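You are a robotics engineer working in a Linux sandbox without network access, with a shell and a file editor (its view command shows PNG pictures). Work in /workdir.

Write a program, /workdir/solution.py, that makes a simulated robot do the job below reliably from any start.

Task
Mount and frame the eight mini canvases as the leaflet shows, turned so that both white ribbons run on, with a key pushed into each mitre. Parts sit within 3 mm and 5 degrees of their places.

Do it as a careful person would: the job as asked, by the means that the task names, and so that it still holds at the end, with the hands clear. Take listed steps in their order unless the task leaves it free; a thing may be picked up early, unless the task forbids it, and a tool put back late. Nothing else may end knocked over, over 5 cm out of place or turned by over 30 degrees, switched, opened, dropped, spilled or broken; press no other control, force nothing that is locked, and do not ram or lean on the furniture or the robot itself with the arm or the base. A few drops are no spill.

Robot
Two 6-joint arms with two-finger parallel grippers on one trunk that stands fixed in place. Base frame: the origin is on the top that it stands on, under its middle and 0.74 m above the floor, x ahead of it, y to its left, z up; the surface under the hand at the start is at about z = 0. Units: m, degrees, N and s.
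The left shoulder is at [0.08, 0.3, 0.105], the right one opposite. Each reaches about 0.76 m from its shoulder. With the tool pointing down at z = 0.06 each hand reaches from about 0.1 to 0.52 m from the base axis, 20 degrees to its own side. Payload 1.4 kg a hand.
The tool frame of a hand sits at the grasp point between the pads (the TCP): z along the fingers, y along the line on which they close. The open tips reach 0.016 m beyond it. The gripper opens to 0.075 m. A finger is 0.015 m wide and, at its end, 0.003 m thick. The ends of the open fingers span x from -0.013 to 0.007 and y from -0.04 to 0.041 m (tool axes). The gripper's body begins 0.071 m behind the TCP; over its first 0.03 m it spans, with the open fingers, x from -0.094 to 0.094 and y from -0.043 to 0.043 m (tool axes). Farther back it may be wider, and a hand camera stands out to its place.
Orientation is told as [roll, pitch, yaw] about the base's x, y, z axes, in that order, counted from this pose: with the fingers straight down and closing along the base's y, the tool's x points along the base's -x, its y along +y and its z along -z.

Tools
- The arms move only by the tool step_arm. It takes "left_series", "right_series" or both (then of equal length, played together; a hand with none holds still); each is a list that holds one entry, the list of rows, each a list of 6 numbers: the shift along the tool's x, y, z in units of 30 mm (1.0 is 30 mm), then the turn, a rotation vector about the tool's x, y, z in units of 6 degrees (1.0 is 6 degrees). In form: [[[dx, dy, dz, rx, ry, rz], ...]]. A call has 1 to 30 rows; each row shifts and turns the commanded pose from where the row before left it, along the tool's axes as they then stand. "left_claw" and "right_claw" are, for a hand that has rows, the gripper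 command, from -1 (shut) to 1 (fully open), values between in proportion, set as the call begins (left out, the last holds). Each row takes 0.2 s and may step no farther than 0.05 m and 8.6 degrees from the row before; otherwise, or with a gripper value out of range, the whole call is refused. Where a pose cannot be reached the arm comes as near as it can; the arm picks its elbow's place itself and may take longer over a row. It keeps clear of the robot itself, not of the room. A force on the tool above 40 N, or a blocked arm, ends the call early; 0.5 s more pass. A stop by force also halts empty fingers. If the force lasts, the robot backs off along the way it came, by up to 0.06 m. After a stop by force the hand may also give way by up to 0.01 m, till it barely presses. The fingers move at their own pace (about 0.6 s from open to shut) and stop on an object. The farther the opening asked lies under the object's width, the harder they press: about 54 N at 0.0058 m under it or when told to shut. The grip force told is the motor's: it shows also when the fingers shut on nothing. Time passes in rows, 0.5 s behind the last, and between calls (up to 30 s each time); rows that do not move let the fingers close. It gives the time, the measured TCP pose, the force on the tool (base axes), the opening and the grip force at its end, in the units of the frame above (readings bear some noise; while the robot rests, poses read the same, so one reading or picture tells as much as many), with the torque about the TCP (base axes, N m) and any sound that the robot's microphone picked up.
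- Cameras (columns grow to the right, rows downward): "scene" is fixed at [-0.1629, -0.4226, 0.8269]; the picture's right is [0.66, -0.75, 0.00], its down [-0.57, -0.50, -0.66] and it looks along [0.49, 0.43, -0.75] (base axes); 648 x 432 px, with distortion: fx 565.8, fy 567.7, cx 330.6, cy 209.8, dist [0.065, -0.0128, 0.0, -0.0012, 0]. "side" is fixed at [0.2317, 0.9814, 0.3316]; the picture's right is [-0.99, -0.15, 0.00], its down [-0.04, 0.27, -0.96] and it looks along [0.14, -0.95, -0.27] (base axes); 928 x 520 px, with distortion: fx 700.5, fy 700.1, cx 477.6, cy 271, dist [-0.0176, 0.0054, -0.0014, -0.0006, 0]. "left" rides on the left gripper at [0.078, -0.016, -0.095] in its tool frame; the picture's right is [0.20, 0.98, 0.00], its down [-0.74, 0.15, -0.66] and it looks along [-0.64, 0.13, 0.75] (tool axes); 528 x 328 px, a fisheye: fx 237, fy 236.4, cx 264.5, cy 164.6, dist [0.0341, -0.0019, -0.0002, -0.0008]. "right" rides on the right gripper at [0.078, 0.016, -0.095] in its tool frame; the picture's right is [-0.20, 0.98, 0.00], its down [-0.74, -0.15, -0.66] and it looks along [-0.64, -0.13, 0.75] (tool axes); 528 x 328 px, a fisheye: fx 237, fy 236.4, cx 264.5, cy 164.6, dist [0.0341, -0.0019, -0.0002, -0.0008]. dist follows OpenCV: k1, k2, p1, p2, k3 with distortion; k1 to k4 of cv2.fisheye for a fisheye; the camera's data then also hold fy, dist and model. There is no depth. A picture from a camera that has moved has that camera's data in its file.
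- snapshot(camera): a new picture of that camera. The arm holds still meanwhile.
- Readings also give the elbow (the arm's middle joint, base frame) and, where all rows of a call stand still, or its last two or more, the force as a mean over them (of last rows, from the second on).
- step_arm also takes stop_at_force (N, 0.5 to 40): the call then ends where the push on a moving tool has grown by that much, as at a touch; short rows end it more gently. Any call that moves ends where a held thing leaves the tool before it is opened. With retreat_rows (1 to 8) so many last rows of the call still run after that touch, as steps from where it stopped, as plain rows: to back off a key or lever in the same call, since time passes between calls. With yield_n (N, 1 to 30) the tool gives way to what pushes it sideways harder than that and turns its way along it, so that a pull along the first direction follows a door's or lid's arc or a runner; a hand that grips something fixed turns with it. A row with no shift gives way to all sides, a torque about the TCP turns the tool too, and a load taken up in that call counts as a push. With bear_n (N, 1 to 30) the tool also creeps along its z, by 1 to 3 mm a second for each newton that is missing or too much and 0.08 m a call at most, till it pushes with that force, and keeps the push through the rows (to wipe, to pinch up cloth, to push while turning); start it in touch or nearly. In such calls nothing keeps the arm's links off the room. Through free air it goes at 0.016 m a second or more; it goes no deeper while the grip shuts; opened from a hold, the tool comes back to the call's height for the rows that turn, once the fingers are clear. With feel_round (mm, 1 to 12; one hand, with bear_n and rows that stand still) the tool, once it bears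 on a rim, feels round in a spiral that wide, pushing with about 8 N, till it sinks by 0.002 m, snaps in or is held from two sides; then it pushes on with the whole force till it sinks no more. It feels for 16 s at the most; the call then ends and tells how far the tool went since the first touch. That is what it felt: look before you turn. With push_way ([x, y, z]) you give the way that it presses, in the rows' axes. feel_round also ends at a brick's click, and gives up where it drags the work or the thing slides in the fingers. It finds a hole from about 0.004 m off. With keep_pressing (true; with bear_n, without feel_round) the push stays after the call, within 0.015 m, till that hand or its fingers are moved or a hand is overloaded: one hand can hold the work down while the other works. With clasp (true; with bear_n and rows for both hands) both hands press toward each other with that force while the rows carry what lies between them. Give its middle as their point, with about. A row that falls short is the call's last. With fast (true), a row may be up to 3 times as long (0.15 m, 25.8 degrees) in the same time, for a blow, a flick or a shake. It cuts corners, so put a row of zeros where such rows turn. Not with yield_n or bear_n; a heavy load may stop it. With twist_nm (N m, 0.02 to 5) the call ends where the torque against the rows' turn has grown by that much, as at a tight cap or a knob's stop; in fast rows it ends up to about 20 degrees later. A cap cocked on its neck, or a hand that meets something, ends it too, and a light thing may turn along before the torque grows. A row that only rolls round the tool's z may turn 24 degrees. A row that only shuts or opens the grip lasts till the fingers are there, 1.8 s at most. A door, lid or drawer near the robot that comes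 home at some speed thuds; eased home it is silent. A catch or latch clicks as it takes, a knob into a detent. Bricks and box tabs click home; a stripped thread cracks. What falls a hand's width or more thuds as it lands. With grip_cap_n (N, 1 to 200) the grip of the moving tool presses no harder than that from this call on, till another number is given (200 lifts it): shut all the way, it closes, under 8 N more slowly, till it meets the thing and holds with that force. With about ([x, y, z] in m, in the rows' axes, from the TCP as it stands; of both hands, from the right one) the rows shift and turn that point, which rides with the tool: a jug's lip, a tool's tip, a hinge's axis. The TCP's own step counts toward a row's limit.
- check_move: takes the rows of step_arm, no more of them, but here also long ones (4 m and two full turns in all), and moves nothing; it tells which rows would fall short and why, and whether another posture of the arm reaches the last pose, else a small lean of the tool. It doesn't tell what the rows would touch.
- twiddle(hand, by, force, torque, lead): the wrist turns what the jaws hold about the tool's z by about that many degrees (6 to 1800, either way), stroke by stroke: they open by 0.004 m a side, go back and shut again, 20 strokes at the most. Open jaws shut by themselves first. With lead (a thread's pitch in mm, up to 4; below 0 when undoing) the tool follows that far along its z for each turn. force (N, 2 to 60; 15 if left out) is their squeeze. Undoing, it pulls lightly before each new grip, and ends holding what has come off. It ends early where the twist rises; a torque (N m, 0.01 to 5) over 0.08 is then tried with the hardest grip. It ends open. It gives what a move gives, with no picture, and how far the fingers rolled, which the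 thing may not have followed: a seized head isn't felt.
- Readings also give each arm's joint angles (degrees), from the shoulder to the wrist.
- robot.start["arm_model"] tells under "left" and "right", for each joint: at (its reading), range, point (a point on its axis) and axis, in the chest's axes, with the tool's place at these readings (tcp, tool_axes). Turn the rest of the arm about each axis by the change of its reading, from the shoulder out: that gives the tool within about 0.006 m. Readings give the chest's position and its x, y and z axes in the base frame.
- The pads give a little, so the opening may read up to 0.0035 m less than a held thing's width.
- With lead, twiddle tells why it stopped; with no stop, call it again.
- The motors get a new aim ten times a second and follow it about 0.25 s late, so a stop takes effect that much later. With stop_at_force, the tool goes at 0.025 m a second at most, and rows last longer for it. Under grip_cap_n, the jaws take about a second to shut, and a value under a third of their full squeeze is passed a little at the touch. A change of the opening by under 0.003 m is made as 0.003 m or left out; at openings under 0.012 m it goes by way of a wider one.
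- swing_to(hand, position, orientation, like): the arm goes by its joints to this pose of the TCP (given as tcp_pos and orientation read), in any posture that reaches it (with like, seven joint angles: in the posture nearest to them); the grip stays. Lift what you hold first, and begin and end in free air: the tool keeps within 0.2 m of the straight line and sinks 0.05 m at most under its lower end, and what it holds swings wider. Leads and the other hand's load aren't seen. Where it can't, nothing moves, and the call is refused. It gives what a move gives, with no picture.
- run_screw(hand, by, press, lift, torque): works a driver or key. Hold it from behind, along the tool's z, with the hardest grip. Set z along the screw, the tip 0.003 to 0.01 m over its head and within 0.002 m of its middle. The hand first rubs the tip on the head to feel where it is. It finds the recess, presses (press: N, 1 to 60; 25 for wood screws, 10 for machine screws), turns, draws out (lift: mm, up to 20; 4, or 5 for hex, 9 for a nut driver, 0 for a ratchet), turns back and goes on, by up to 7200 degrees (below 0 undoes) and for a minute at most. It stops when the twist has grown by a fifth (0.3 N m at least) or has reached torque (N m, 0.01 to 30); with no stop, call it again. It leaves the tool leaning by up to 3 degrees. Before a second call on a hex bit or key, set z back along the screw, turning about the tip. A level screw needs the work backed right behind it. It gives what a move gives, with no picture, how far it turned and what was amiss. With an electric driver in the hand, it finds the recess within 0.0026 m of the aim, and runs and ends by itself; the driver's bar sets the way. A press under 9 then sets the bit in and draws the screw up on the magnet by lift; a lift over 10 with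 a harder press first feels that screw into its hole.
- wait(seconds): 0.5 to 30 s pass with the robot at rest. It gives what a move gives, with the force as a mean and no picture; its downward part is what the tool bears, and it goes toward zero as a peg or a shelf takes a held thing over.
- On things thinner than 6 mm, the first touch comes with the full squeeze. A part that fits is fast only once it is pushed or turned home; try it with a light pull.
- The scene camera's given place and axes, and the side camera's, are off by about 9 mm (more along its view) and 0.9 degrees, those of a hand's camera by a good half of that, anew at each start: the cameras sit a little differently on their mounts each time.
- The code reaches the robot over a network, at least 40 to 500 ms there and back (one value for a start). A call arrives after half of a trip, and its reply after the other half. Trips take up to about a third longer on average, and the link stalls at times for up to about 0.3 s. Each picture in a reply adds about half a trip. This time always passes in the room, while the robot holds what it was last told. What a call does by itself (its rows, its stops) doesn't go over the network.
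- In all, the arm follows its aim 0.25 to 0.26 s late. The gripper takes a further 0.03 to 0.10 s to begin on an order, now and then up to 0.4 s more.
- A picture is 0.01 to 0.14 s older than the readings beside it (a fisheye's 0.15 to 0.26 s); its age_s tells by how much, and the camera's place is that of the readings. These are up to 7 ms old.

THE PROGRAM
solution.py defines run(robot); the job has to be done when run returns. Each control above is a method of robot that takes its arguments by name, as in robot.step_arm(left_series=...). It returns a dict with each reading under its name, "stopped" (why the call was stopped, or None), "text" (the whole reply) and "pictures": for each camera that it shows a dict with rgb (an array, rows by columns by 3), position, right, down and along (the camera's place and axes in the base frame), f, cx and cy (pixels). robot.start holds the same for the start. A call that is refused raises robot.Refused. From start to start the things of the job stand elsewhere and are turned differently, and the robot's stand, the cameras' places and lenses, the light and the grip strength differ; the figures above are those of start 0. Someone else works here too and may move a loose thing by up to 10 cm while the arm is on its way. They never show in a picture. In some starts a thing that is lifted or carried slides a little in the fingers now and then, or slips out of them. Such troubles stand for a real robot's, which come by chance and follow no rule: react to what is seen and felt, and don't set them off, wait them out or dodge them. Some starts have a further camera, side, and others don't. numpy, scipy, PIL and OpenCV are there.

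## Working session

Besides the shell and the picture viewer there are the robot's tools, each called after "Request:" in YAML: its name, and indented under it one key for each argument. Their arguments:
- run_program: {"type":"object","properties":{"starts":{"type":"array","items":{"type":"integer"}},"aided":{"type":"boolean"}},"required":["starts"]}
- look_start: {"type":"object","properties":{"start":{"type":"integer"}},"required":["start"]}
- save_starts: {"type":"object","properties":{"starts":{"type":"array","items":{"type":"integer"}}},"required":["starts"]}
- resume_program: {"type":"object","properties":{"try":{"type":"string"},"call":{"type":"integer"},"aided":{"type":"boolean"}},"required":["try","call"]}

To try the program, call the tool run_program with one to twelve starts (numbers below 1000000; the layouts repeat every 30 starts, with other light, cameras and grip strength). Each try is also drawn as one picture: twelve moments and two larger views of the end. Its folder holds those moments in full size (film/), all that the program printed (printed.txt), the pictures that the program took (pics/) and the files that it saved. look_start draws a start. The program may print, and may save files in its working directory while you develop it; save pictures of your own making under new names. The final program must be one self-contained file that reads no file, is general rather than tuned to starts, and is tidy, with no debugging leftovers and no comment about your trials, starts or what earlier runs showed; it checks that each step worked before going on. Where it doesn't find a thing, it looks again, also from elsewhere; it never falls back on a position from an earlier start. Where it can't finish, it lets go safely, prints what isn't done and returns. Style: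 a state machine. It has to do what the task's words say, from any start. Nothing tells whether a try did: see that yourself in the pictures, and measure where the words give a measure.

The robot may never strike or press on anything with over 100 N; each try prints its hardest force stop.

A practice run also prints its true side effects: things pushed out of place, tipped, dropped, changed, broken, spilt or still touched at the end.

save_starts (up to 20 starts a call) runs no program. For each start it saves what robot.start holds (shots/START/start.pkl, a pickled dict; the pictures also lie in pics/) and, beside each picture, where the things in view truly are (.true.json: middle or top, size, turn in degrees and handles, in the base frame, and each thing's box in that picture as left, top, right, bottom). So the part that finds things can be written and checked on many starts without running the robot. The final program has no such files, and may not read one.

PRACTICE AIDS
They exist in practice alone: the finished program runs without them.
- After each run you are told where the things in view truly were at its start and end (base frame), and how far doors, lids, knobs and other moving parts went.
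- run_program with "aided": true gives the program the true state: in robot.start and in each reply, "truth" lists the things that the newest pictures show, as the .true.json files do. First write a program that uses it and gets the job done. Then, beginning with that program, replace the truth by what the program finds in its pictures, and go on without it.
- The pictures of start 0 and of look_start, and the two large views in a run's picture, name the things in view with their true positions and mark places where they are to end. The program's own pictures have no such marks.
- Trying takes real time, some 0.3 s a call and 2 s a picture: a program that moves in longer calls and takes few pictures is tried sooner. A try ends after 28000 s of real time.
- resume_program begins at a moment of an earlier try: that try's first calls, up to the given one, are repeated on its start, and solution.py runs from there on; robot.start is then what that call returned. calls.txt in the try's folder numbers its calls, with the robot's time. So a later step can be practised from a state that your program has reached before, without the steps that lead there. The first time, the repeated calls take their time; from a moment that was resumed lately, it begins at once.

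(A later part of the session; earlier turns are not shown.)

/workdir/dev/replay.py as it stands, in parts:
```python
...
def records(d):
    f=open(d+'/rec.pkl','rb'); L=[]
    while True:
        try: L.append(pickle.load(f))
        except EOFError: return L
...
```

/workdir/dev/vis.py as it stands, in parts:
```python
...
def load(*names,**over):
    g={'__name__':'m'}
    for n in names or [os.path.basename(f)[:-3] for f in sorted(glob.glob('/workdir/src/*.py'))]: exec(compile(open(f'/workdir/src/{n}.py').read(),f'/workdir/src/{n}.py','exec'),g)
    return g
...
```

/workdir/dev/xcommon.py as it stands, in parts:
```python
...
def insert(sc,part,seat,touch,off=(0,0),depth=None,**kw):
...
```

```bash
cd /workdir && cat dev/xcommon.py dev/x3.py dev/x4.py dev/build.py dev/harness.py dev/det.py dev/scenes.py dev/sim.py dev/replay.py dev/fake.py dev/layouts.py dev/feas.py
```

```text
def setup(robot):
    s,by,things=TABLE[tuple(robot.start['pictures']['scene']['position'])]
    sc=Scene(robot)
    for a in sc.arms: LOG('mount',sc.find_mount(a,Picture(robot.start['pictures'][a.name])))
    sc.board.assume(flat(.27 if s==23 else .32,by,0),lying(10,1)); used=set()
    for nm,x,y,yaw in things:
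        p=next((p for p in sc.parts if p.name==nm and p not in used),None)
        if p: used.add(p); p.assume(flat(x,y,yaw*DEG),lying(2,1.5))
    for a in sc.arms: a.resume(); park(sc,a)
    for a in sc.arms:
        d=sc.board.pose[:2,3]-shoulder(a.side)[:2]; h=np.arctan2(d[1],d[0])
        if np.linalg.norm(d)>.62: continue
        for r,dh,roll,z in((np.linalg.norm(d)-.06,0,0,.13),(np.linalg.norm(d)-.02,0,50*a.side,.11)):
            T=flat(*(shoulder(a.side)[:2]+np.clip(r,.24,.44)*np.array([np.cos(h),np.sin(h)])),h+roll*DEG,z)@DOWN
            try: travel(sc,a,a.joints(T)); LOG('calib',a.name,len(look(sc,a)))
            except Interrupted as e: LOG('calib',e)
        park(sc,a)
    return s,sc
def take(sc,part,c):
    arm=c.arm; w=GRIP_WIDTH[part.kind]
    park(sc,sc.other(arm))
    travel(sc,arm,arm.joints(pick_poses(part.place()@c.grip)[0]),w+PICK_GAP)
    sc.belief.loosen(part,lying(1,1))
    LOG('hover',part.name,part in look(sc,arm,part),MMD(to_vector(inv(pick_poses(part.place()@c.grip)[0])@arm.tool())))
    P=pick_poses(part.place()@c.grip)
    arm.follow(np.vstack([arm.line(P[1]),arm.line(P[3],P[1])]),.4)
    LOG('down',part in look(sc,arm,part),MMD(to_vector(inv(part.place()@c.grip)@arm.tool())))
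    arm.set_fingers(0)
    LOG('shut',arm.opening,arm.grip_force)
    attach(arm,part); h0=part.pose
    arm.glide(shift(z=.05)@arm.tool() if not np.isnan(arm.line(shift(z=.05)@arm.tool())).any() else pick_poses(arm.tool())[0],.5)
    LOG('lifted',part in look(sc,arm,part),MMD(to_vector(part.pose@inv(h0))))
def seatpose(sc,part,seat):
    T=sc.board.pose@seat
    if part.kind!='key': return T
    B=[b for b in sc.parts[8:12] if b.seat is not None and box_distance(T[None,:3,3],[b.box()])[0]<.01]
    return T@from_vector(np.mean([to_vector(inv(T)@b.pose@inv(b.seat)@seat) for b in B],0))
def err(sc,part,seat): return to_vector(inv(seatpose(sc,part,seat))@part.place())
TOUCH={'canvas':.0083,'short bar':.016,'long bar':.016,'key':.020}
def aim(sc,part,seat,touch,off=(0,0),tol=.35*MM,n=9,hover=.0045):
    arm=part.holder; tgt=lambda: seatpose(sc,part,seat)@shift(*off,touch)
    arm.follow(np.vstack([arm.line(tgt()@shift(z=.016)@inv(part.pose)),above(arm,tgt(),hover)]),.25)
    arm.resume()
    for i in range(n):
        sc.belief.loosen(part,in_hand(part.pose,spread(.05,.05)))
        seen=look(sc,arm,part); e,rates,th=landing(arm,tgt())
        h=(inv(tgt())@part.place())[2,3]
        LOG('     aim',i,part in seen,len(seen),'h %.1f'%(h*1e3),MMD(e),'miss %.2f'%(miss(part,e)*1e3))
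        if miss(part,e)<tol or i==n-1: break
        d=best_nudge(part,e,rates); q0=arm.q
        if h<.002: d[1]=-.3*DEG
        amp=arm.nudge(d)
        LOG('       N',(d/DEG).round(3).tolist(),amp.round(3).tolist(),((arm.q-q0)/DEG).round(3).tolist())
    return e,th,h,i
def insert(sc,part,seat,touch,off=(0,0),depth=None,**kw):
    arm=part.holder
    e,th,h,i=aim(sc,part,seat,touch,off,**kw)
    dip(arm,th*(h+(depth or .0045))/h if h>.001 else 1*DEG)
    z0=err(sc,part,seat)[2]
    sc.belief.loosen(part,in_hand(part.pose,spread((.3,.1,.3),(.2,.5,.2))))
    look(sc,arm,part); E=err(sc,part,seat)
    LOG('  dipped',part.name,'n',i,'land',(e[:2]*1e3+np.array(off)*1e3).round(2),'yaw %.2f'%(e[5]/DEG),'sunk %.1f/%.1f'%((touch-z0)*1e3,(touch-E[2])*1e3),MMD(E),arm.force)
    return touch-E[2]>.0018
def press(sc,part,seat,z):
    arm=part.holder
    arm.glide(seatpose(sc,part,seat)@shift(z=z)@inv(part.pose),.15,free=False)
    sc.belief.loosen(part,in_hand(part.pose,spread((.3,.1,.3),(.2,.5,.2))))
    look(sc,arm,part); LOG('  pressed',MMD(err(sc,part,seat)),arm.force)
def release(sc,part,seat):
    arm=part.holder
    arm.set_fingers(GRIP_WIDTH[part.kind]+RELEASE_GAP); detach(arm,spread(.5,.5))
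    arm.glide(shift(z=.04)@arm.tool(),.3)
    LOG('left',part.name,part in look(sc,arm,part),MMD(err(sc,part,seat))); part.seat=seat
def choose(sc,parts,S):
    best=None
    for p in parts:
        if p.pose is None or p.seat is not None: continue
        SS=S(p); c=next(plan_carries(sc,p,[p.pose],[sc.board.pose@x@shift(z=.004*(p.kind=="key")) for x in SS]),None)
        if c and (best is None or c[0].cost<best[0].cost): best=(c[0],p,SS[c[2]])
    if best: LOG('CHOSE',best[1].name,best[0].arm.name,round(best[0].cost,2))
    return best
def over(sc,p,seat):
    arm=p.holder
    travel(sc,arm,arm.joints(sc.board.pose@seat@shift(z=.04)@inv(p.pose)))
    LOG('over',len(look(sc,arm,p)),MMD(err(sc,p,seat)),(arm.q/DEG).round())
def _main(robot):
    s,sc=setup(robot); rng=np.random.default_rng(s)
    free=lambda p:[x for x in seats(p.kind) if not any(q.seat is not None and np.allclose(q.seat[:3,3],x[:3,3]) for q in sc.parts)]
    for group in (sc.parts[8:10],sc.parts[10:12]):
        for _ in range(2):
            b=choose(sc,group,free)
            if not b: continue
            c,p,seat=b; arm=c.arm; take(sc,p,c); over(sc,p,seat); long=p.kind=='long bar'
            for i in range(4):
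                insert(sc,p,seat,.020 if long else .017,(0,.0007*long),depth=.008 if long else .0045,tol=.5*MM)
                if err(sc,p,seat)[2]<.0155: break
                arm.glide(shift(z=.014)@arm.tool(),.25,free=False)
            press(sc,p,seat,-.003); release(sc,p,seat)
    ok=lambda x:sum(b.seat is not None and box_distance((sc.board.pose@x)[None,:3,3],[b.box()])[0]<.01 for b in sc.parts[8:12])==2
    for k in range(2):
        b=choose(sc,sc.parts[12:],lambda p:[x for x in free(p) if ok(x)])
        if not b: break
        c,p,seat=b; arm=c.arm; take(sc,p,c); over(sc,p,seat)
        for off in (0,.5,.5,.9,.9,1.4,0):
            a=rng.uniform(0,6.3); d=off*MM*np.array([np.cos(a),np.sin(a)])
            insert(sc,p,seat,.010,d,tol=.3*MM,n=7)
            press(sc,p,seat,-.002)
            if err(sc,p,seat)[2]<.006: break
            arm.glide(shift(z=.014)@arm.tool(),.25,free=False)
        else: return
        release(sc,p,seat)
    park(sc,c.arm)
def _main(robot):
    sc=Scene(robot)
    for a in sc.arms: LOG('mount',sc.find_mount(a,Picture(robot.start['pictures'][a.name])))
    for a in sc.arms: a.resume(); park(sc,a)
    sv=Survey(sc); sv.want(np.array([.33,0]),.25)
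    for i in range(8):
        a=sv.move_on(sc.arms); v=View(sc,a,sc.snapshot(a)); sv.note(v); T,score=v.guess_board()
        LOG('board?',a.name,(a.q/DEG).round(),T[:2,3].round(3),round(yaw_of(T)/DEG),round(score,2))
        if score>.6:
            sc.board.assume(T,lying(15,4))
            if sc.observe(a,v.picture,[sc.board]): break
            sc.board.pose=None
        if score>.45: sv.want(T[:3,3],.1)
    else: return
    LOG('board',MMD(to_vector(sc.board.pose)))
    for b in (a,sc.other(a)):
        sv.wanted[:]=0; sv.want(sc.board.pose[:3,3],.1)
        sv.move_on([b]); LOG('calib',b.name,(b.q/DEG).round(),len(look(sc,b)),MMD(to_vector(sc.board.pose)))
    sv.want(sc.board.pose[:3,3],.35)
    for i in range(12):
        a=sv.move_on(sc.arms); p=sc.snapshot(a); n=len(sc.observe(a,p,[sc.board])); sv.note(View(sc,a,p))
        LOG('view',a.name,(a.q/DEG).round(),n,round(sv.wanted.sum()))
    park(sc,a)
"""build.py [experiment.py] : solution.py = src + harness (+ experiment); build.py final : src only"""
import sys,glob,pickle,json
sys.path.insert(0,'/workdir/dev')
src=''.join(open(f).read().rstrip('\n')+'\n\n\n' for f in sorted(glob.glob('/workdir/src/*.py'))).rstrip('\n')+'\n'
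if sys.argv[1:]!=['final']:
    if len(sys.argv)>1:
        from layouts import layout,BY
        tab={}
        for s in range(30):
            st=pickle.load(open(f'/workdir/shots/{s}/start.pkl','rb'))
            tab[tuple(st['pictures']['scene']['position'])]=(s,BY[s],[(t['name'].replace(' mini','').replace(' frame','').replace('bow-tie ',''),*t['centre'][:2],t['yaw']) for t in layout(s)])
        src+='\nTABLE='+repr(tab)+'\n'+open('/workdir/dev/xcommon.py').read()+open(sys.argv[1]).read()
    else: src+='\n_main=run\n'+open('/workdir/dev/hooks.py').read()
    src+=open('/workdir/dev/harness.py').read()
open('/workdir/solution.py','w').write(src); compile(src,'solution.py','exec')
import pickle as _pk, time as _tm, traceback as _tb
class _Rec:
    def __init__(s, robot):
        s.robot, s.start, s.Refused, s.n, s.t = robot, robot.start, robot.Refused, 0, 0
        s.f = open('rec.pkl', 'wb') if getattr(robot, 'replay', 0) is not True else None
        s.put(('start', {}, robot.start))
    def put(s, e):
        if s.f is None: return
        name, kw, r = e
        if isinstance(r, dict) and r.get('pictures'):
            r = dict(r, pictures={k: dict(p, rgb=cv2.imencode('.png', np.ascontiguousarray(p['rgb']))[1].tobytes()) for k, p in r['pictures'].items()})
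        _pk.dump((name, kw, r), s.f); s.f.flush()
    def __getattr__(s, name):
        def call(**kw):
            s.n += 1
            try: r = getattr(s.robot, name)(**kw)
            except s.Refused as e:
                s.put((name, kw, str(e))); LOG('REFUSED', name, str(e)[:200]); raise
            s.put((name, kw, r)); s.t = r.get('time_s', s.t)
            for k in r:
                if 'leant' in k: LOG('ALARM', k)
            return r
        return call
_R = None; _out = None
def LOG(*a):
    global _out
    line = '[%d %.0fs] ' % (_R.n, _R.t) + ' '.join(str(x) for x in a)
    if getattr(_R.robot, 'replay', 0) is True: print(line); return
    _out = _out or open('out.txt', 'w')
    _out.write(line + '\n'); _out.flush()
def MMD(v): return np.array2string(np.asarray(v) * np.repeat([1e3, 1 / DEG], 3), precision=2, suppress_small=True, floatmode='fixed', separator=' ')
def run(robot):
    global _R
    _R = _Rec(robot)
    try: _main(_R)
    except Exception:
        LOG(_tb.format_exc()); print(_tb.format_exc()[-300:])
from scenes import *
from fake import *
import time
g=load(); globals().update(g); DEBUG=g['DEBUG']; DEBUG.append(0)
def truth(n):
    T=[(t['name'].replace(' mini','').replace(' frame','').replace('bow-tie ',''),np.array(t['centre'][:2]),t['yaw']) for t in layout(n%30)]
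    if n%30==1: T.append(('teal canvas',np.array([.624,-.472]),-136))
    return T
def judge(TR,name,T):
    c=[(np.linalg.norm(p-T[:2,3]),wrap(yaw_of(T)/DEG-y,180 if name=='key' else 360)) for nm,p,y in TR if nm==name]
    return min(c) if c else (9,0)
rec=[]
for d in sorted(glob.glob('/workdir/runs/'+sys.argv[1])):
    st=Stage(g,d.split('/')[-1]); TR=truth(st.n); found={}; t0=time.time(); when=[]; k=0
    for c in st.S:
        sc,arm,pic=st.at(c)
        if sc.board.pose is None: continue
        k+=1
        sc.observe(arm,pic,[sc.board])
        for p,T in found.items(): p.assume(T,lying(3,2))
        v=View(sc,arm,pic); failed=set()
        for p in sc.parts[::-1]:
            if p.pose is None and p.name not in failed:
                del DEBUG[1:]
                if Finder(v,p).find():
                    found[p]=p.pose; e=judge(TR,p.name,p.pose); when.append('%s%d'%(p.name[:2],k))
                    if e[0]>.012 or abs(e[1])>8: print('  WRONG',st.n,c,p.name,p.pose[:2,3].round(3),np.round(e,3))
                else: failed.add(p.name)
                rec+=[(st.n,c,x[0],*judge(TR,x[0],x[1]@turn(2,x[5] or 0)),*x[2:]) for x in DEBUG[1:]]
    print(st.n,len(found),[p.name for p in sc.parts if p not in found],' '.join(when),'%.0fs'%(time.time()-t0))
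for r in rec:
    good=r[3]<.012 and (abs(r[4])<10 or r[8] is None); ok=r[5]>.55 and r[6]<.35 and r[7]>.5 and r[8] is not None
    if not good or not ok or r[5]<.65 or r[7]<.6: print(r[0],r[1],r[2],'good' if good else 'BAD','ok' if ok else 'rej','%.3f %.0f in %.2f rim %.2f share %.2f'%r[3:8],r[8])
"""scenes.py rundir... : replays; stores for each observe what is needed to rebuild the scene (rundir/scenes.pkl)"""
from replay import *
import io,contextlib,copy
def dump(sc):
    return dict(cov=sc.belief.covariance.copy(),arms=[{k:copy.deepcopy(v) for k,v in vars(a).items() if k not in('robot','belief','load')} for a in sc.arms],
        bodies=[(b.pose if b.pose is None else b.pose.copy(),b.holder and sc.arms.index(b.holder),getattr(b,'seat',None)) for b in [sc.board]+sc.parts])
def scenes(d):
    g=program(d+'/solution.py'); R=Replay(d); out={}; old=g['Scene'].snapshot; sc=[]
    def snap(self,arm):
        r=old(self,arm); out[R.i]=(arm.name,dump(self)); return r
    g['Scene'].snapshot=snap
    with contextlib.redirect_stdout(io.StringIO()):
        try: g['run'](R)
        except Done: pass
    pickle.dump(out,open(d+'/scenes.pkl','wb')); return out
class Stage:
    """a scene of the current src, set to the state before a recorded snapshot"""
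    def __init__(s,g,tag):
        s.g=g; s.d=rundir(tag); s.R=Replay(s.d); s.S=pickle.load(open(s.d+'/scenes.pkl','rb')); s.n=int(s.d.split('start')[-1]); s.sc=g['Scene'](s.R)
    def at(s,c,bodies=True):
        name,D=s.S[c]; sc=s.sc; sc.belief.covariance=D['cov'].copy()
        for a,v in zip(sc.arms,D['arms']): vars(a).update(copy.deepcopy(v)); a.load=None
        for b,(T,h,seat) in zip([sc.board]+sc.parts,D['bodies']):
            b.pose=T; b.holder=None if h is None else sc.arms[h]; b.seat=seat
            if b.holder: b.holder.load=b
        arm=sc.arms[name=='right']; pic=s.g['Picture'](dec(s.R.L[c][2])['pictures'][name]); pic.pose=arm.camera()
        return sc,arm,pic
if __name__=='__main__':
    for t in sys.argv[1:]:
        for d in sorted(glob.glob('/workdir/runs/'+t)): print(d,len(scenes(d)))
"""ideal stand-in robot: follows commands exactly, returns the start picture (smoke tests only)"""
from fake import *
from scipy.spatial.transform import Rotation as Ro
class Sim(Fake):
    replay=True
    def __init__(s,n,g):
        Fake.__init__(s,n); s.g=g; s.r={k:v for k,v in s.start.items() if k!='pictures'}; s.T={}
        for k in('left','right'): s.T[k]=g['pose'](s.r[k+'_tcp_pos'],Ro.from_euler('xyz',s.r[k+'_orientation'],degrees=True).as_matrix())@g['DOWN']
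    def rep(s):
        g=s.g
        for k,T in s.T.items():
            s.r[k+'_tcp_pos']=T[:3,3].tolist(); s.r[k+'_orientation']=Ro.from_matrix((T@g['DOWN'])[:3,:3]).as_euler('xyz',degrees=True).tolist()
            s.r[k+'_joint angles']=np.insert(g['backward'](T,1 if k=='left' else -1)/g['DEG'],2,0).tolist()
        return dict(s.r,stopped=None,text='')
    def step_arm(s,**kw):
        for k in s.T:
            rows=kw.get(k+'_series',[[]])[0]; assert len(rows)<=30
            for r in rows:
                v=np.array(r)*np.repeat([.03,np.radians(6)],3); assert np.linalg.norm(v[:3])<=.05 and np.linalg.norm(v[3:])<=np.radians(8.6),r
                s.T[k]=s.T[k]@s.g['from_vector'](v)
            if rows: s.r['time_s']+=.5+.2*len(rows)
            if k+'_claw' in kw: s.r[k+'_grip_width']=.075*(kw[k+'_claw']+1)/2
        return s.rep()
    def swing_to(s,**kw): return s.rep()
    def wait(s,**kw): return s.rep()
    def snapshot(s,camera):
        p=dict(s.start['pictures'][camera]); p['rgb']=np.full_like(p['rgb'],120); return {'pictures':{camera:p}}
if __name__=='__main__':
    from replay import program
    g=program('/workdir/solution.py'); g['run'](Sim(int(sys.argv[1]),g))
import pickle,cv2,numpy as np,sys,glob
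sys.path.insert(0,'/workdir/dev')
def records(d):
    f=open(d+'/rec.pkl','rb'); L=[]
    while True:
        try: L.append(pickle.load(f))
        except EOFError: return L
def dec(r):
    if isinstance(r,dict) and r.get('pictures'):
        r=dict(r,pictures={k:dict(p,rgb=cv2.imdecode(np.frombuffer(p['rgb'],np.uint8),1)) for k,p in r['pictures'].items()})
    return r
class Done(BaseException): pass
class Replay:
    replay=True
    class Refused(Exception): pass
    def __init__(s,d,stop=None):
        s.L=records(d); s.start=dec(s.L[0][2]); s.i=0; s.stop=stop
    def __getattr__(s,name):
        def call(**kw):
            s.i+=1
            if s.i>=len(s.L) or (s.stop and s.i>s.stop): raise Done
            n,k,r=s.L[s.i]
            if n!=name: print('DIVERGED at',s.i,n,name); raise Done
            if isinstance(r,str): raise s.Refused(r)
            return dec(r)
        return call
def program(f):
    g={'__name__':'m'}; exec(compile(open(f).read(),f,'exec'),g); return g
def rundir(tag): return sorted(glob.glob(f'/workdir/runs/{tag}'))[-1]
import sys; sys.path.insert(0,'/workdir/dev')
from vis import *
from layouts import layout,BY
class Fake:
    class Refused(Exception): pass
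    def __init__(s,n): s.start=pickle.load(open(f'/workdir/shots/{n}/start.pkl','rb'))
def true_by(n):
    L=[t for t in layout(n) if t['name']=='long frame bar']
    return BY[n]
def fill(g,scene,n,sd=(6,4)):
    used=set()
    for t in layout(n):
        nm=t['name'].replace(' mini','').replace(' frame','').replace('bow-tie ','')
        p=next((p for p in scene.parts if p.name==nm and p not in used),None)
        if p is None: continue
        used.add(p); p.assume(g['flat'](*t['centre'][:2],t['yaw']*g['DEG']),g['lying'](*sd))
import json,glob,numpy as np
def layout(s):
    th={}
    for f in glob.glob(f'/workdir/shots/{s}/pics/*.true.json'):
        for t in json.load(open(f))['things']: th[(t['name'],tuple(t['centre']))]=t
    return [t for k,t in sorted(th.items())]
BY={0:.06,1:-.115,2:-.12,3:.17,4:.055,5:-.32,6:-.02,7:-.32,8:-.12,9:-.02,10:-.02,11:-.32,12:.025,13:-.12,14:-.02,15:-.02,16:.08,17:-.22,18:-.22,19:.025,20:.175,21:.075,22:-.12,23:.125,24:.175,25:.175,26:-.12,27:.025,28:-.02,29:-.32}
if __name__=='__main__':
  for s in range(30):
    o=[]
    for t in layout(s):
        c=np.array(t['centre'][:2]); d=[np.linalg.norm(c-[.06,y]) for y in(.3,-.3)]
        if min(d)>0.52 or min(d)<0.2: o.append('%s %.2f/%.2f'%(t['name'][:4],*d))
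    print(s,BY[s],' | '.join(o))
from fake import *
import time
g=load(); globals().update(g)
for s in (map(int,sys.argv[1:]) if sys.argv[1:] else range(30)):
    R=Fake(s); sc=Scene(R); sc.board.assume(flat(.27 if s==23 else .32,BY[s],0),lying(10,1)); fill(g,sc,s); o=[]; t=time.time()
    for p in sc.parts:
        S=seats(p.kind,p.colour)
        if p.pose is None: o.append(p.name[:3]+':?'); continue
        S=[x for x in S if not any(q.seat is not None and np.allclose(q.seat[:3,3],x[:3,3]) for q in sc.parts)]
        c=next(plan_carries(sc,p,[p.pose],[sc.board.pose@x@shift(z=.015*(p.kind=='key')) for x in S]),None)
        if c:
            pit=np.degrees(np.arccos(-c[0].grip[2,2])); o.append('%s%.1f'%(c[0].arm.name[0],c[0].cost)+('/%d'%round(pit) if pit>1 else '')); p.seat=S[c[2]]
        else: o.append('XX'+p.name[:3]); p.seat=S[0]
        p.pose=sc.board.pose@p.seat
    print(s,BY[s],' '.join(o[:8]),'|',' '.join(o[8:12]),'|',' '.join(o[12:]),'%.1fs'%(time.time()-t))
```

View /workdir/start0/pics/000_scene.png

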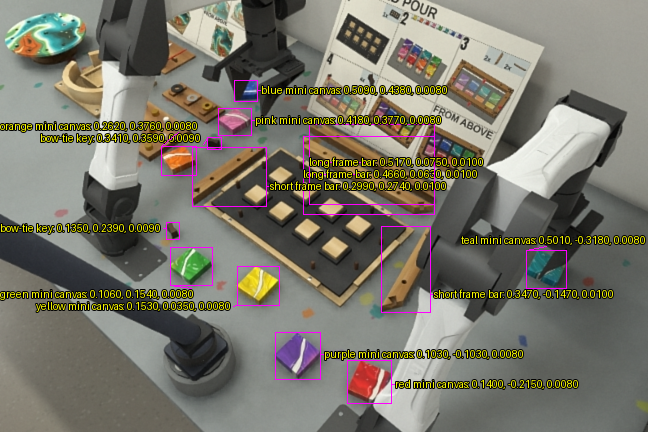

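```bash
cd /workdir && cat dev/x2.py dev/vis.py dev/over.py dev/states.py dev/shots.py; ls runs | tr '\n' ' '; python - <<'E'
import json
d=json.load(open('/workdir/shots/0/pics/000_scene.true.json'))
print({k:(v if k!='things' else len(v)) for k,v in d.items()})
for t in d['things']: print(t)
E
```

```text
def _main(robot):
    s,sc=setup(robot); rng=np.random.default_rng(s)
    def trials(c,p,seat,offs,touch,depth):
        take(sc,p,c); over(sc,p,seat); arm=c.arm
        for off in offs:
            a=rng.uniform(0,6.3); d=off*MM*np.array([np.cos(a),np.sin(a)])
            insert(sc,p,seat,touch,d)
            arm.glide(shift(z=.014)@arm.tool(),.25,free=False)
        for i in range(4):
            if insert(sc,p,seat,touch): break
            arm.glide(shift(z=.014)@arm.tool(),.25,free=False)
        press(sc,p,seat,depth); release(sc,p,seat)
    c,p,seat=choose(sc,sc.parts[8:10],lambda p:seats(p.kind))
    trials(c,p,seat,(0,.7,1.2,1.8),.016,-.002)
    c,p2,seat2=choose(sc,sc.parts[10:12],lambda p:seats(p.kind))
    trials(c,p2,seat2,(0,.7,1.2),.0175,-.002)
    ks=[k for k in seats('key') if k[0,3]*seat2[0,3]>0 and k[1,3]*seat[1,3]>0]
    c,p,seat=choose(sc,sc.parts[12:],lambda p:ks)
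    trials(c,p,seat,(0,.6,1,1.5),.020,.0115)
    park(sc,c.arm)
import pickle,sys,glob,os
def load(*names,**over):
    g={'__name__':'m'}
    for n in names or [os.path.basename(f)[:-3] for f in sorted(glob.glob('/workdir/src/*.py'))]: exec(compile(open(f'/workdir/src/{n}.py').read(),f'/workdir/src/{n}.py','exec'),g)
    return g
import cv2,numpy as np
def dots(fit):
    return [(o.place(fit.pose(i))[0],fit.errors.get(i,np.zeros(len(o.points)))) for i,o in fit.outlines.items()]
def draw(rgb,D,scale=3,crop=None,gamma=.7,text=''):
    im=(255*(np.clip(rgb,0,255)/255)**gamma).astype(np.uint8)
    im=cv2.resize(im,None,fx=scale,fy=scale,interpolation=cv2.INTER_CUBIC)
    for px,er in D:
        for p,e in zip(px,er):
            cv2.circle(im,tuple(int(v) for v in np.round(((p+.5)*scale-.5)*16)),16 if scale<3 else 20,(0,255,0) if abs(e)<1 else (255,0,0),-1,cv2.LINE_AA,4)
    if crop: im=im[max(0,int(crop[1]*scale)):int(crop[3]*scale),max(0,int(crop[0]*scale)):int(crop[2]*scale)]
    im=np.ascontiguousarray(im[...,::-1])
    if text: cv2.putText(im,text,(3,14),0,.5,(0,0,0),3); cv2.putText(im,text,(3,14),0,.5,(0,255,255),1)
    return im
def tile(ims,n,fn):
    h=max(i.shape[0] for i in ims); w=max(i.shape[1] for i in ims)
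    ims=[cv2.copyMakeBorder(i,0,h-i.shape[0],0,w-i.shape[1],0) for i in ims]
    while len(ims)%n: ims.append(ims[0]*0)
    cv2.imwrite(fn,np.vstack([np.hstack(ims[i:i+n]) for i in range(0,len(ims),n)]))
"""over.py rundir ncols scale x0,y0,x1,y1 call... : model outlines (current src) on the pictures"""
from replay import *
from vis import *
g=load(); d=rundir(sys.argv[1]); L=records(d); S=pickle.load(open(d+'/states.pkl','rb')); crop=[int(v) for v in sys.argv[4].split(',')]; ims=[]
def shape(k,c): return g['board_shape']() if k=='board' else g['canvas_shape'](c) if k=='canvas' else g['key_shape']() if k=='key' else g['bar_shape'](k)
for c in map(int,sys.argv[5:]):
    while c not in S: c+=1
    st=S[c]; pic=g['Picture'](list(dec(L[c][2])['pictures'].values())[0]); pic.pose=st['cam']
    th=[(shape(k,co),T) for k,co,T,*_ in st['things']]; D=[]
    for i,(sh,T) in enumerate(th):
        o=g['Outline'](pic,sh,T,th[:i]+th[i+1:]+[(g['hand_shape'](round(st['gap'],4)),st['tool'])])
        if len(o.points)>2:
            px=o.place(T)[0]; off,f=o.search(px,1.5); D.append((px,np.where(f,off,9)))
    ims.append(draw(pic.rgb,D,float(sys.argv[3]),crop,text=str(c)))
tile(ims,int(sys.argv[2]),'/workdir/v/a.png')
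"""states.py rundir... : replays and stores the belief after each observe in rundir/states.pkl"""
from replay import *
import io,contextlib
def states(d):
    g=program(d+'/solution.py'); R=Replay(d); out={}; old=g['Scene'].observe
    def obs(self,arm,picture,bodies,*a,**k):
        r=old(self,arm,picture,bodies,*a,**k)
        out[R.i]=dict(cam=arm.camera(),tool=arm.tool(),gap=arm.finger_gap(),arm=arm.name,q=arm.q,
            things=[(getattr(b,'kind','board'),getattr(b,'colour',None),b.place(),b in r,b.holder is not None,getattr(b,'seat',None) is not None) for b in self.known()])
        return r
    g['Scene'].observe=obs
    with contextlib.redirect_stdout(io.StringIO()):
        try: g['run'](R)
        except Done: pass
    pickle.dump(out,open(d+'/states.pkl','wb')); return out
if __name__=='__main__':
    for t in sys.argv[1:]: print(t,len(states(rundir(t))))
"""shots.py rundir ncols scale x0,y0,x1,y1 call..."""
from replay import *
from vis import *
L=records(rundir(sys.argv[1])); crop=[int(v) for v in sys.argv[4].split(',')]; ims=[]
for c in map(int,sys.argv[5:]):
    while L[c][0]!='snapshot': c+=1
    p=list(dec(L[c][2])['pictures'].values())[0]
    ims.append(draw(p['rgb'],[],float(sys.argv[3]),crop,text=str(c)))
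tile(ims,int(sys.argv[2]),'/workdir/v/a.png')
002_start7 004_start0 005_start0 005_start12 005_start15 005_start27 006_start0 006_start1 006_start12 006_start15 006_start25 006_start29 007_start0 007_start12 008_start0 008_start12 009_start0 009_start12 009_start15 009_start25 010_start13 010_start29 010_start4 010_start9 011_start13 011_start21 011_start4 011_start9 012_start31 012_start33 012_start35 012_start38 012_start42 012_start46 012_start47 012_start53 012_start59 {'time_s': 0.0, 'things': 16}
{'name': 'long frame bar', 'centre': [0.466, 0.063, 0.01], 'size': [0.32, 0.026, 0.02], 'yaw': -87.0, 'tilt': 0, 'foot_top_z': [0.0, 0.02], 'box': [303, 136, 434, 214]}
{'name': 'long frame bar', 'centre': [0.517, 0.075, 0.01], 'size': [0.32, 0.026, 0.02], 'yaw': 90.0, 'tilt': 0, 'foot_top_z': [0.0, 0.02], 'box': [309, 124, 434, 204]}
{'name': 'short frame bar', 'centre': [0.299, 0.274, 0.01], 'size': [0.19, 0.026, 0.02], 'yaw': 179.0, 'tilt': 0, 'foot_top_z': [0.0, 0.02], 'box': [192, 147, 266, 206]}
{'name': 'short frame bar', 'centre': [0.347, -0.147, 0.01], 'size': [0.19, 0.026, 0.02], 'yaw': 11.0, 'tilt': 0, 'foot_top_z': [0.0, 0.02], 'box': [381, 226, 430, 312]}
{'name': 'bow-tie key', 'centre': [0.135, 0.239, 0.009], 'size': [0.024, 0.013, 0.018], 'yaw': 74.0, 'tilt': 0, 'foot_top_z': [0.0, 0.018], 'box': [166, 222, 179, 239]}
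{'name': 'bow-tie key', 'centre': [0.315, -0.219, 0.009], 'size': [0.024, 0.013, 0.018], 'yaw': 162.0, 'tilt': 0, 'foot_top_z': [0.0, 0.018]}
{'name': 'bow-tie key', 'centre': [0.341, 0.359, 0.009], 'size': [0.024, 0.013, 0.018], 'yaw': -68.0, 'tilt': 0, 'foot_top_z': [0.0, 0.018], 'box': [207, 137, 221, 149]}
{'name': 'bow-tie key', 'centre': [0.389, -0.239, 0.009], 'size': [0.024, 0.013, 0.018], 'yaw': -100.0, 'tilt': 0, 'foot_top_z': [0.0, 0.018]}
{'name': 'purple mini canvas', 'centre': [0.103, -0.103, 0.008], 'size': [0.05, 0.05, 0.016], 'yaw': -1.0, 'tilt': 0, 'foot_top_z': [0.0, 0.016], 'box': [275, 332, 320, 379]}
{'name': 'blue mini canvas', 'centre': [0.509, 0.438, 0.008], 'size': [0.05, 0.05, 0.016], 'yaw': 137.0, 'tilt': 0, 'foot_top_z': [0.0, 0.016], 'box': [234, 80, 257, 101]}
{'name': 'teal mini canvas', 'centre': [0.501, -0.318, 0.008], 'size': [0.05, 0.05, 0.016], 'yaw': 8.0, 'tilt': 0, 'foot_top_z': [0.0, 0.016], 'box': [526, 250, 566, 288]}
{'name': 'green mini canvas', 'centre': [0.106, 0.154, 0.008], 'size': [0.05, 0.05, 0.016], 'yaw': -177.0, 'tilt': 0, 'foot_top_z': [0.0, 0.016], 'box': [170, 247, 212, 285]}
{'name': 'pink mini canvas', 'centre': [0.418, 0.377, 0.008], 'size': [0.05, 0.05, 0.016], 'yaw': 86.0, 'tilt': 0, 'foot_top_z': [0.0, 0.016], 'box': [218, 108, 251, 135]}
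{'name': 'red mini canvas', 'centre': [0.14, -0.215, 0.008], 'size': [0.05, 0.05, 0.016], 'yaw': -164.0, 'tilt': 0, 'foot_top_z': [0.0, 0.016], 'box': [347, 360, 391, 403]}
{'name': 'orange mini canvas', 'centre': [0.262, 0.376, 0.008], 'size': [0.05, 0.05, 0.016], 'yaw': 166.0, 'tilt': 0, 'foot_top_z': [0.0, 0.016], 'box': [161, 146, 196, 175]}
{'name': 'yellow mini canvas', 'centre': [0.153, 0.035, 0.008], 'size': [0.05, 0.05, 0.016], 'yaw': 5.0, 'tilt': 0, 'foot_top_z': [0.0, 0.016], 'box': [237, 266, 279, 305]}
```

```bash
cd /workdir && export OMP_NUM_THREADS=1 OPENBLAS_NUM_THREADS=1 && cat dev/x1.py | head -40; python - <<'E'
import sys; sys.path.insert(0,'dev')
from replay import *
import re,collections
keys=collections.Counter()
for d in sorted(glob.glob('/workdir/runs/0[01][0189]_*')):
    try: L=records(d)
    except Exception as e: print(d,e); continue
    for i,(n,k,r) in enumerate(L):
        if isinstance(r,dict):
            for kk in r: keys[kk]+=1
            if any(w in r.get('text','').lower() for w in('click','thud','sound','heard')) and i>0: print(d[-12:],i,[l for l in r['text'].split('\n') if any(w in l.lower() for w in('click','thud','sound','heard'))])
print(keys)
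E
grep -h -A12 "CHOSE key" runs/011_start13/out.txt | cut -c1-170 | head -5; grep -h "dipped\|pressed\|left" runs/011_start{13,21,4}/out.txt | cut -c1-200
```

```text
def _main(robot):
    s,sc=setup(robot)
    best=None
    for p in sc.parts[:8]:
        if p.pose is None: continue
        c=next(plan_carries(sc,p,[p.pose],[sc.board.pose@seats('canvas',p.colour)[0]]),None)
        if c and (best is None or c[0].cost<best[0].cost): best=(c[0],p)
    c,p=best; arm=c.arm; seat=seats('canvas',p.colour)[0]
    LOG(p.name,arm.name,c.cost)
    take(sc,p,c)
    goal=lambda dz,dx=0,dy=0: sc.board.pose@seat@shift(dx,dy,dz)@inv(p.pose)
    travel(sc,arm,arm.joints(goal(.035)))
    LOG('over',len(look(sc,arm,p)),MMD(err(sc,p,seat)),(arm.q/DEG).round())
    rng=np.random.default_rng(s)
    for i,off in enumerate((0,0,1,1,1.5,1.5,2,2,3,3,0,0)):
        a=rng.uniform(0,6.3); d=off*MM*np.array([np.cos(a),np.sin(a)])
        arm.follow(np.vstack([arm.line(goal(.022,*d)),arm.line(goal(.0105,*d),goal(.022,*d))]),.25)
        look(sc,arm,p); LOG('--',i,'want',(d*1e3).round(1),'near',MMD(err(sc,p,seat)))
        if s in(0,12):
            arm.glide(goal(-.002,*d),.15)
            sc.belief.loosen(p,in_hand(p.pose,spread((.3,.1,.3),(.2,.5,.2))))
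            look(sc,arm,p); LOG('   pressed',MMD(err(sc,p,seat)),arm.force)
        else:
            arm.glide(goal(.0065,*d),.15)
            way=arm.tool()[:3,:3].T@(0,0,-1); t0=_R.t; q0=arm.q
            r=robot.step_arm(**{arm.name+'_series':[[[0]*6]]},bear_n=10,feel_round=3,push_way=way.tolist())
            arm.read(r); arm.moved(q0)
            sc.belief.loosen(p,in_hand(p.pose,spread((.3,.1,.3),(.2,.5,.2))))
            look(sc,arm,p); LOG('   felt',MMD(err(sc,p,seat)),arm.force,round(_R.t-t0,1),r['stopped'])
            if i in (0,6): LOG(r['text'])
            q0=arm.q; arm.resume(); LOG('   resume',((arm.q-q0)/DEG).round(2))
        h=p.pose
        arm.glide(shift(z=.03)@arm.tool(),.3)
        look(sc,arm,p); LOG('   up',MMD(err(sc,p,seat)))
    arm.follow(np.vstack([arm.line(goal(.022)),arm.line(goal(-.002),goal(.022))]),.2)
    look(sc,arm,p); LOG('last',MMD(err(sc,p,seat)))
    arm.set_fingers(GRIP_WIDTH['canvas']+RELEASE_GAP); detach(arm,spread(.7,1))
    arm.glide(shift(z=.04)@arm.tool(),.3)
    look(sc,arm,p); LOG('left',MMD(err(sc,p,seat)))
    park(sc,arm)
/workdir/runs/008_start0 [Errno 2] No such file or directory: '/workdir/runs/008_start0/rec.pkl'
/workdir/runs/008_start12 [Errno 2] No such file or directory: '/workdir/runs/008_start12/rec.pkl'
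/workdir/runs/009_start0 [Errno 2] No such file or directory: '/workdir/runs/009_start0/rec.pkl'
/workdir/runs/009_start12 [Errno 2] No such file or directory: '/workdir/runs/009_start12/rec.pkl'
/workdir/runs/009_start15 [Errno 2] No such file or directory: '/workdir/runs/009_start15/rec.pkl'
/workdir/runs/009_start25 [Errno 2] No such file or directory: '/workdir/runs/009_start25/rec.pkl'
Counter({'stopped': 1215, 'text': 1215, 'pictures': 1215, 'time_s': 687, 'left_tcp_pos': 687, 'left_orientation': 687, 'left_ft_force': 687, 'left_moment': 687, 'left_grip_width': 687, 'left_gripper_force': 687, 'left_joint angles': 687, 'left_elbow': 687, 'right_tcp_pos': 687, 'right_orientation': 687, 'right_ft_force': 687, 'right_moment': 687, 'right_grip_width': 687, 'right_gripper_force': 687, 'right_joint angles': 687, 'right_elbow': 687, 'chest position': 687, 'chest axes': 687, 'taken': 528, "right joints allow a turn about the tool's z of": 353, "left joints allow a turn about the tool's z of": 302, 'left_mean force': 50, 'right_mean force': 50, 'arm_model': 8, 'stopped in row 7 (right hand)': 1, 'stopped in row 14 (right hand)': 1})
[114 149s] CHOSE key right 0.01
[116 154s] hover key True [ 1.42  0.16 -0.64 -0.12  0.08 -0.20]
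[118 156s] down True [ 0.71 -0.23 -0.02 -0.24 -0.01 -0.17]
[119 157s] shut 0.0229 55.9
[121 159s] lifted True [-0.03 -0.05  0.05  0.03 -0.47  0.02]
[6 14s] calib left 2
[38 56s]   dipped short bar n 6 land [ 0.15 -0.06] yaw 0.07 sunk 3.8/3.8 [ 0.51  0.07 13.18 -0.15 -0.90  0.05] [-1.4  0.   0. ]
[40 58s]   pressed [ 0.23  0.20 -0.05  0.03  0.16 -0.01] [ 1.2 -0.9  7. ]
[43 62s] left short bar True [ 0.21  0.33 -0.40  0.01  0.36 -0.07]
[43 62s] CHOSE short bar left 0.04
[62 84s]   dipped short bar n 2 land [ 0.18 -0.08] yaw 0.07 sunk 4.9/4.7 [-0.49  0.61 12.27  0.33  0.46  0.06] [-1.4  1.   1.6]
[64 86s]   pressed [-0.45  0.55  0.08  0.12  0.11  0.08] [-0.1 -0.5  4.9]
[67 90s] left short bar True [-0.50  0.79 -0.05  0.09  0.00  0.11]
[82 111s]   dipped long bar n 0 land [-0.19  0.57] yaw 0.05 sunk 8.4/8.5 [ 0.01  0.31 11.50 -0.72 -0.62 -0.01] [-1.3 -0.2 -0.3]
[84 114s]   pressed [-0.08  0.44  0.35  0.31  0.06 -0.12] [4.5 2.8 1.8]
[87 117s] left long bar True [-0.14  0.48 -0.01  0.06 -0.05 -0.24]
[109 142s]   dipped long bar n 4 land [0.25 0.85] yaw 0.02 sunk 6.4/6.5 [-1.07  2.49 13.52  1.36  1.12 -0.00] [-1.2  0.   0.7]
[111 145s]   pressed [ 0.75  0.36 -3.13  0.19  0.11 -0.00] [2.1 1.4 0.8]
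[114 149s] left long bar False [ 0.85  0.52 -3.58  0.21  0.06 -0.01]
[128 168s]   dipped key n 0 land [-0.11  0.02] yaw 0.19 sunk 4.3/4.2 [-0.70 -0.79  5.85 -1.08  0.73  0.19] [-0.7 -1.6 -0.7]
[130 170s]   pressed [-0.49 -0.58  2.05  0.07  0.12  0.15] [2.5 1.6 5.6]
[133 174s] left key True [-0.59 -0.66  2.08 -0.12 -0.08  0.09]
[149 198s]   dipped key n 1 land [-0.06  0.15] yaw -0.36 sunk 1.5/1.2 [-0.12 -0.50  8.83  0.06  0.19 -0.40] [-1.9 -2.4  2.2]
[151 200s]   pressed [-0.91 -0.69  2.02 -0.01  0.48 -0.01] [ 1.8 -0.1 10. ]
[154 204s] left key False [-1.48 -0.21  1.91  0.04  0.55  0.27]
[6 12s] calib left 2
[8 15s] calib left 1
[14 32s] CHOSE short bar left 0.01
[30 56s]   dipped short bar n 1 land [0.04 0.37] yaw 0.26 sunk 4.0/4.2 [-0.57  0.54 12.84  0.22  0.63  0.28] [-0.8  0.2  1.9]
[32 59s]   pressed [-0.39  0.54  0.54  0.18  0.15  0.27] [-0.6  0.7  5.7]
[35 63s] left short bar True [-0.45  0.66 -0.12  0.12 -0.09  0.14]
[52 85s]   dipped short bar n 1 land [0.09 0.34] yaw -0.13 sunk 2.9/2.7 [ 0.42  0.62 14.31  0.37 -0.52 -0.14] [0.4 0.8 0.4]
[54 88s]   pressed [ 0.34  0.58  0.35  0.24 -0.17 -0.15] [-0.8  0.4  5.6]
[57 92s] left short bar True [ 0.21  0.72 -0.36  0.11  0.17 -0.12]
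[57 92s] CHOSE long bar left 0.27
[80 125s]   dipped long bar n 4 land [-0.14  0.54] yaw -0.06 sunk 8.1/8.1 [ 0.60  0.88 11.93  0.43 -1.25  0.01] [-1.   0.3  0.8]
[82 128s]   pressed [ 0.40  0.54  0.15 -0.08 -0.39 -0.03] [ 0.  -2.9  5.3]
[85 132s] left long bar True [ 0.47  0.57  0.10 -0.03 -0.47 -0.08]
[85 132s] CHOSE key left 0.01
[111 161s]   dipped key n 6 land [-0.08  0.21] yaw 0.09 sunk 3.7/3.6 [-0.20  0.42  6.41  0.64  0.42  0.11] [-1.4 -0.2  0.5]
[113 163s]   pressed [-0.06  0.22  0.05 -0.01  0.24  0.06] [ 2.4 -0.2  3.2]
[116 167s] left key True [ 0.02  0.27 -0.21 -0.07  0.20  0.09]
[116 167s] CHOSE key left 0.04
[132 190s]   dipped key n 1 land [-0.03  0.16] yaw -0.01 sunk 5.6/5.4 [ 0.66 -0.24  4.61 -0.62 -0.71 -0.03] [-0.8  1.8 -0.7]
[134 192s]   pressed [ 0.46 -0.05  0.80 -0.30  0.31  0.01] [ 2.5 -3.8  1.9]
[137 196s] left key True [ 0.17  0.34  0.34 -0.37  0.42  0.05]
[6 12s] calib left 1
[8 16s] calib left 1
[14 32s] CHOSE short bar left 0.0
[42 59s]   dipped short bar n 7 land [ 0.19 -0.26] yaw -0.03 sunk 4.3/4.2 [-0.64 -0.00 12.76 -0.11  0.75 -0.04] [-1.  -0.6 -0.1]
[44 61s]   pressed [-0.51  0.02  0.29 -0.16  0.18 -0.04] [1.5 0.5 6.6]
[47 65s] left short bar True [-0.68  0.03  0.22 -0.34  0.16 -0.06]
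[70 91s]   dipped short bar n 4 land [-0.24  0.06] yaw 0.30 sunk 4.4/4.6 [ 0.49  0.66 12.44  0.41 -0.83  0.26] [-0.8 -0.7  0.8]
[72 93s]   pressed [ 0.45  0.46  0.42  0.14 -0.26 -0.11] [1.5 1.1 4.3]
[75 97s] left short bar True [ 0.31  0.55  0.04  0.02 -0.05 -0.06]
[75 97s] CHOSE long bar left 0.28
[98 129s]   dipped long bar n 4 land [-0.21  0.53] yaw -0.07 sunk 9.2/8.2 [-0.36 -0.14 11.77 -0.91  0.21 -0.13] [-2.4  2.  -0.2]
[100 131s]   pressed [-0.25  0.02  1.30  0.16 -0.31 -0.11] [ 5.4 -4.1  1.7]
[103 135s] left long bar True [-0.48  0.38  0.25 -0.05  0.16 -0.04]
[103 135s] CHOSE key left 0.01
[121 158s]   dipped key n 2 land [ 0.05 -0.1 ] yaw 0.25 sunk 2.9/2.7 [-0.46 -0.50  7.30 -0.14  0.70  0.24] [-0.5  0.2  1.1]
[123 160s]   pressed [-3.20 -2.67 -1.46 -0.25  0.91  0.13] [ 3.1 -1.2  3.8]
[126 164s] left key False [-5.94 -3.37 -1.20 -0.49  1.31 -0.10]
[126 164s] CHOSE key left 0.73
[150 190s]   dipped key n 5 land [-0.05 -0.28] yaw 0.05 sunk 2.0/2.1 [ 0.08 -0.33  7.85  0.57 -0.05  0.05] [-0.1  1.1  1.4]
[152 191s]   pressed [ 0.12  0.06 -0.15  0.69 -0.05  0.09] [-0.8 -0.5  3.7]
[155 195s] left key True [ 0.25  0.43 -0.44  0.49  0.01 -0.02]
```

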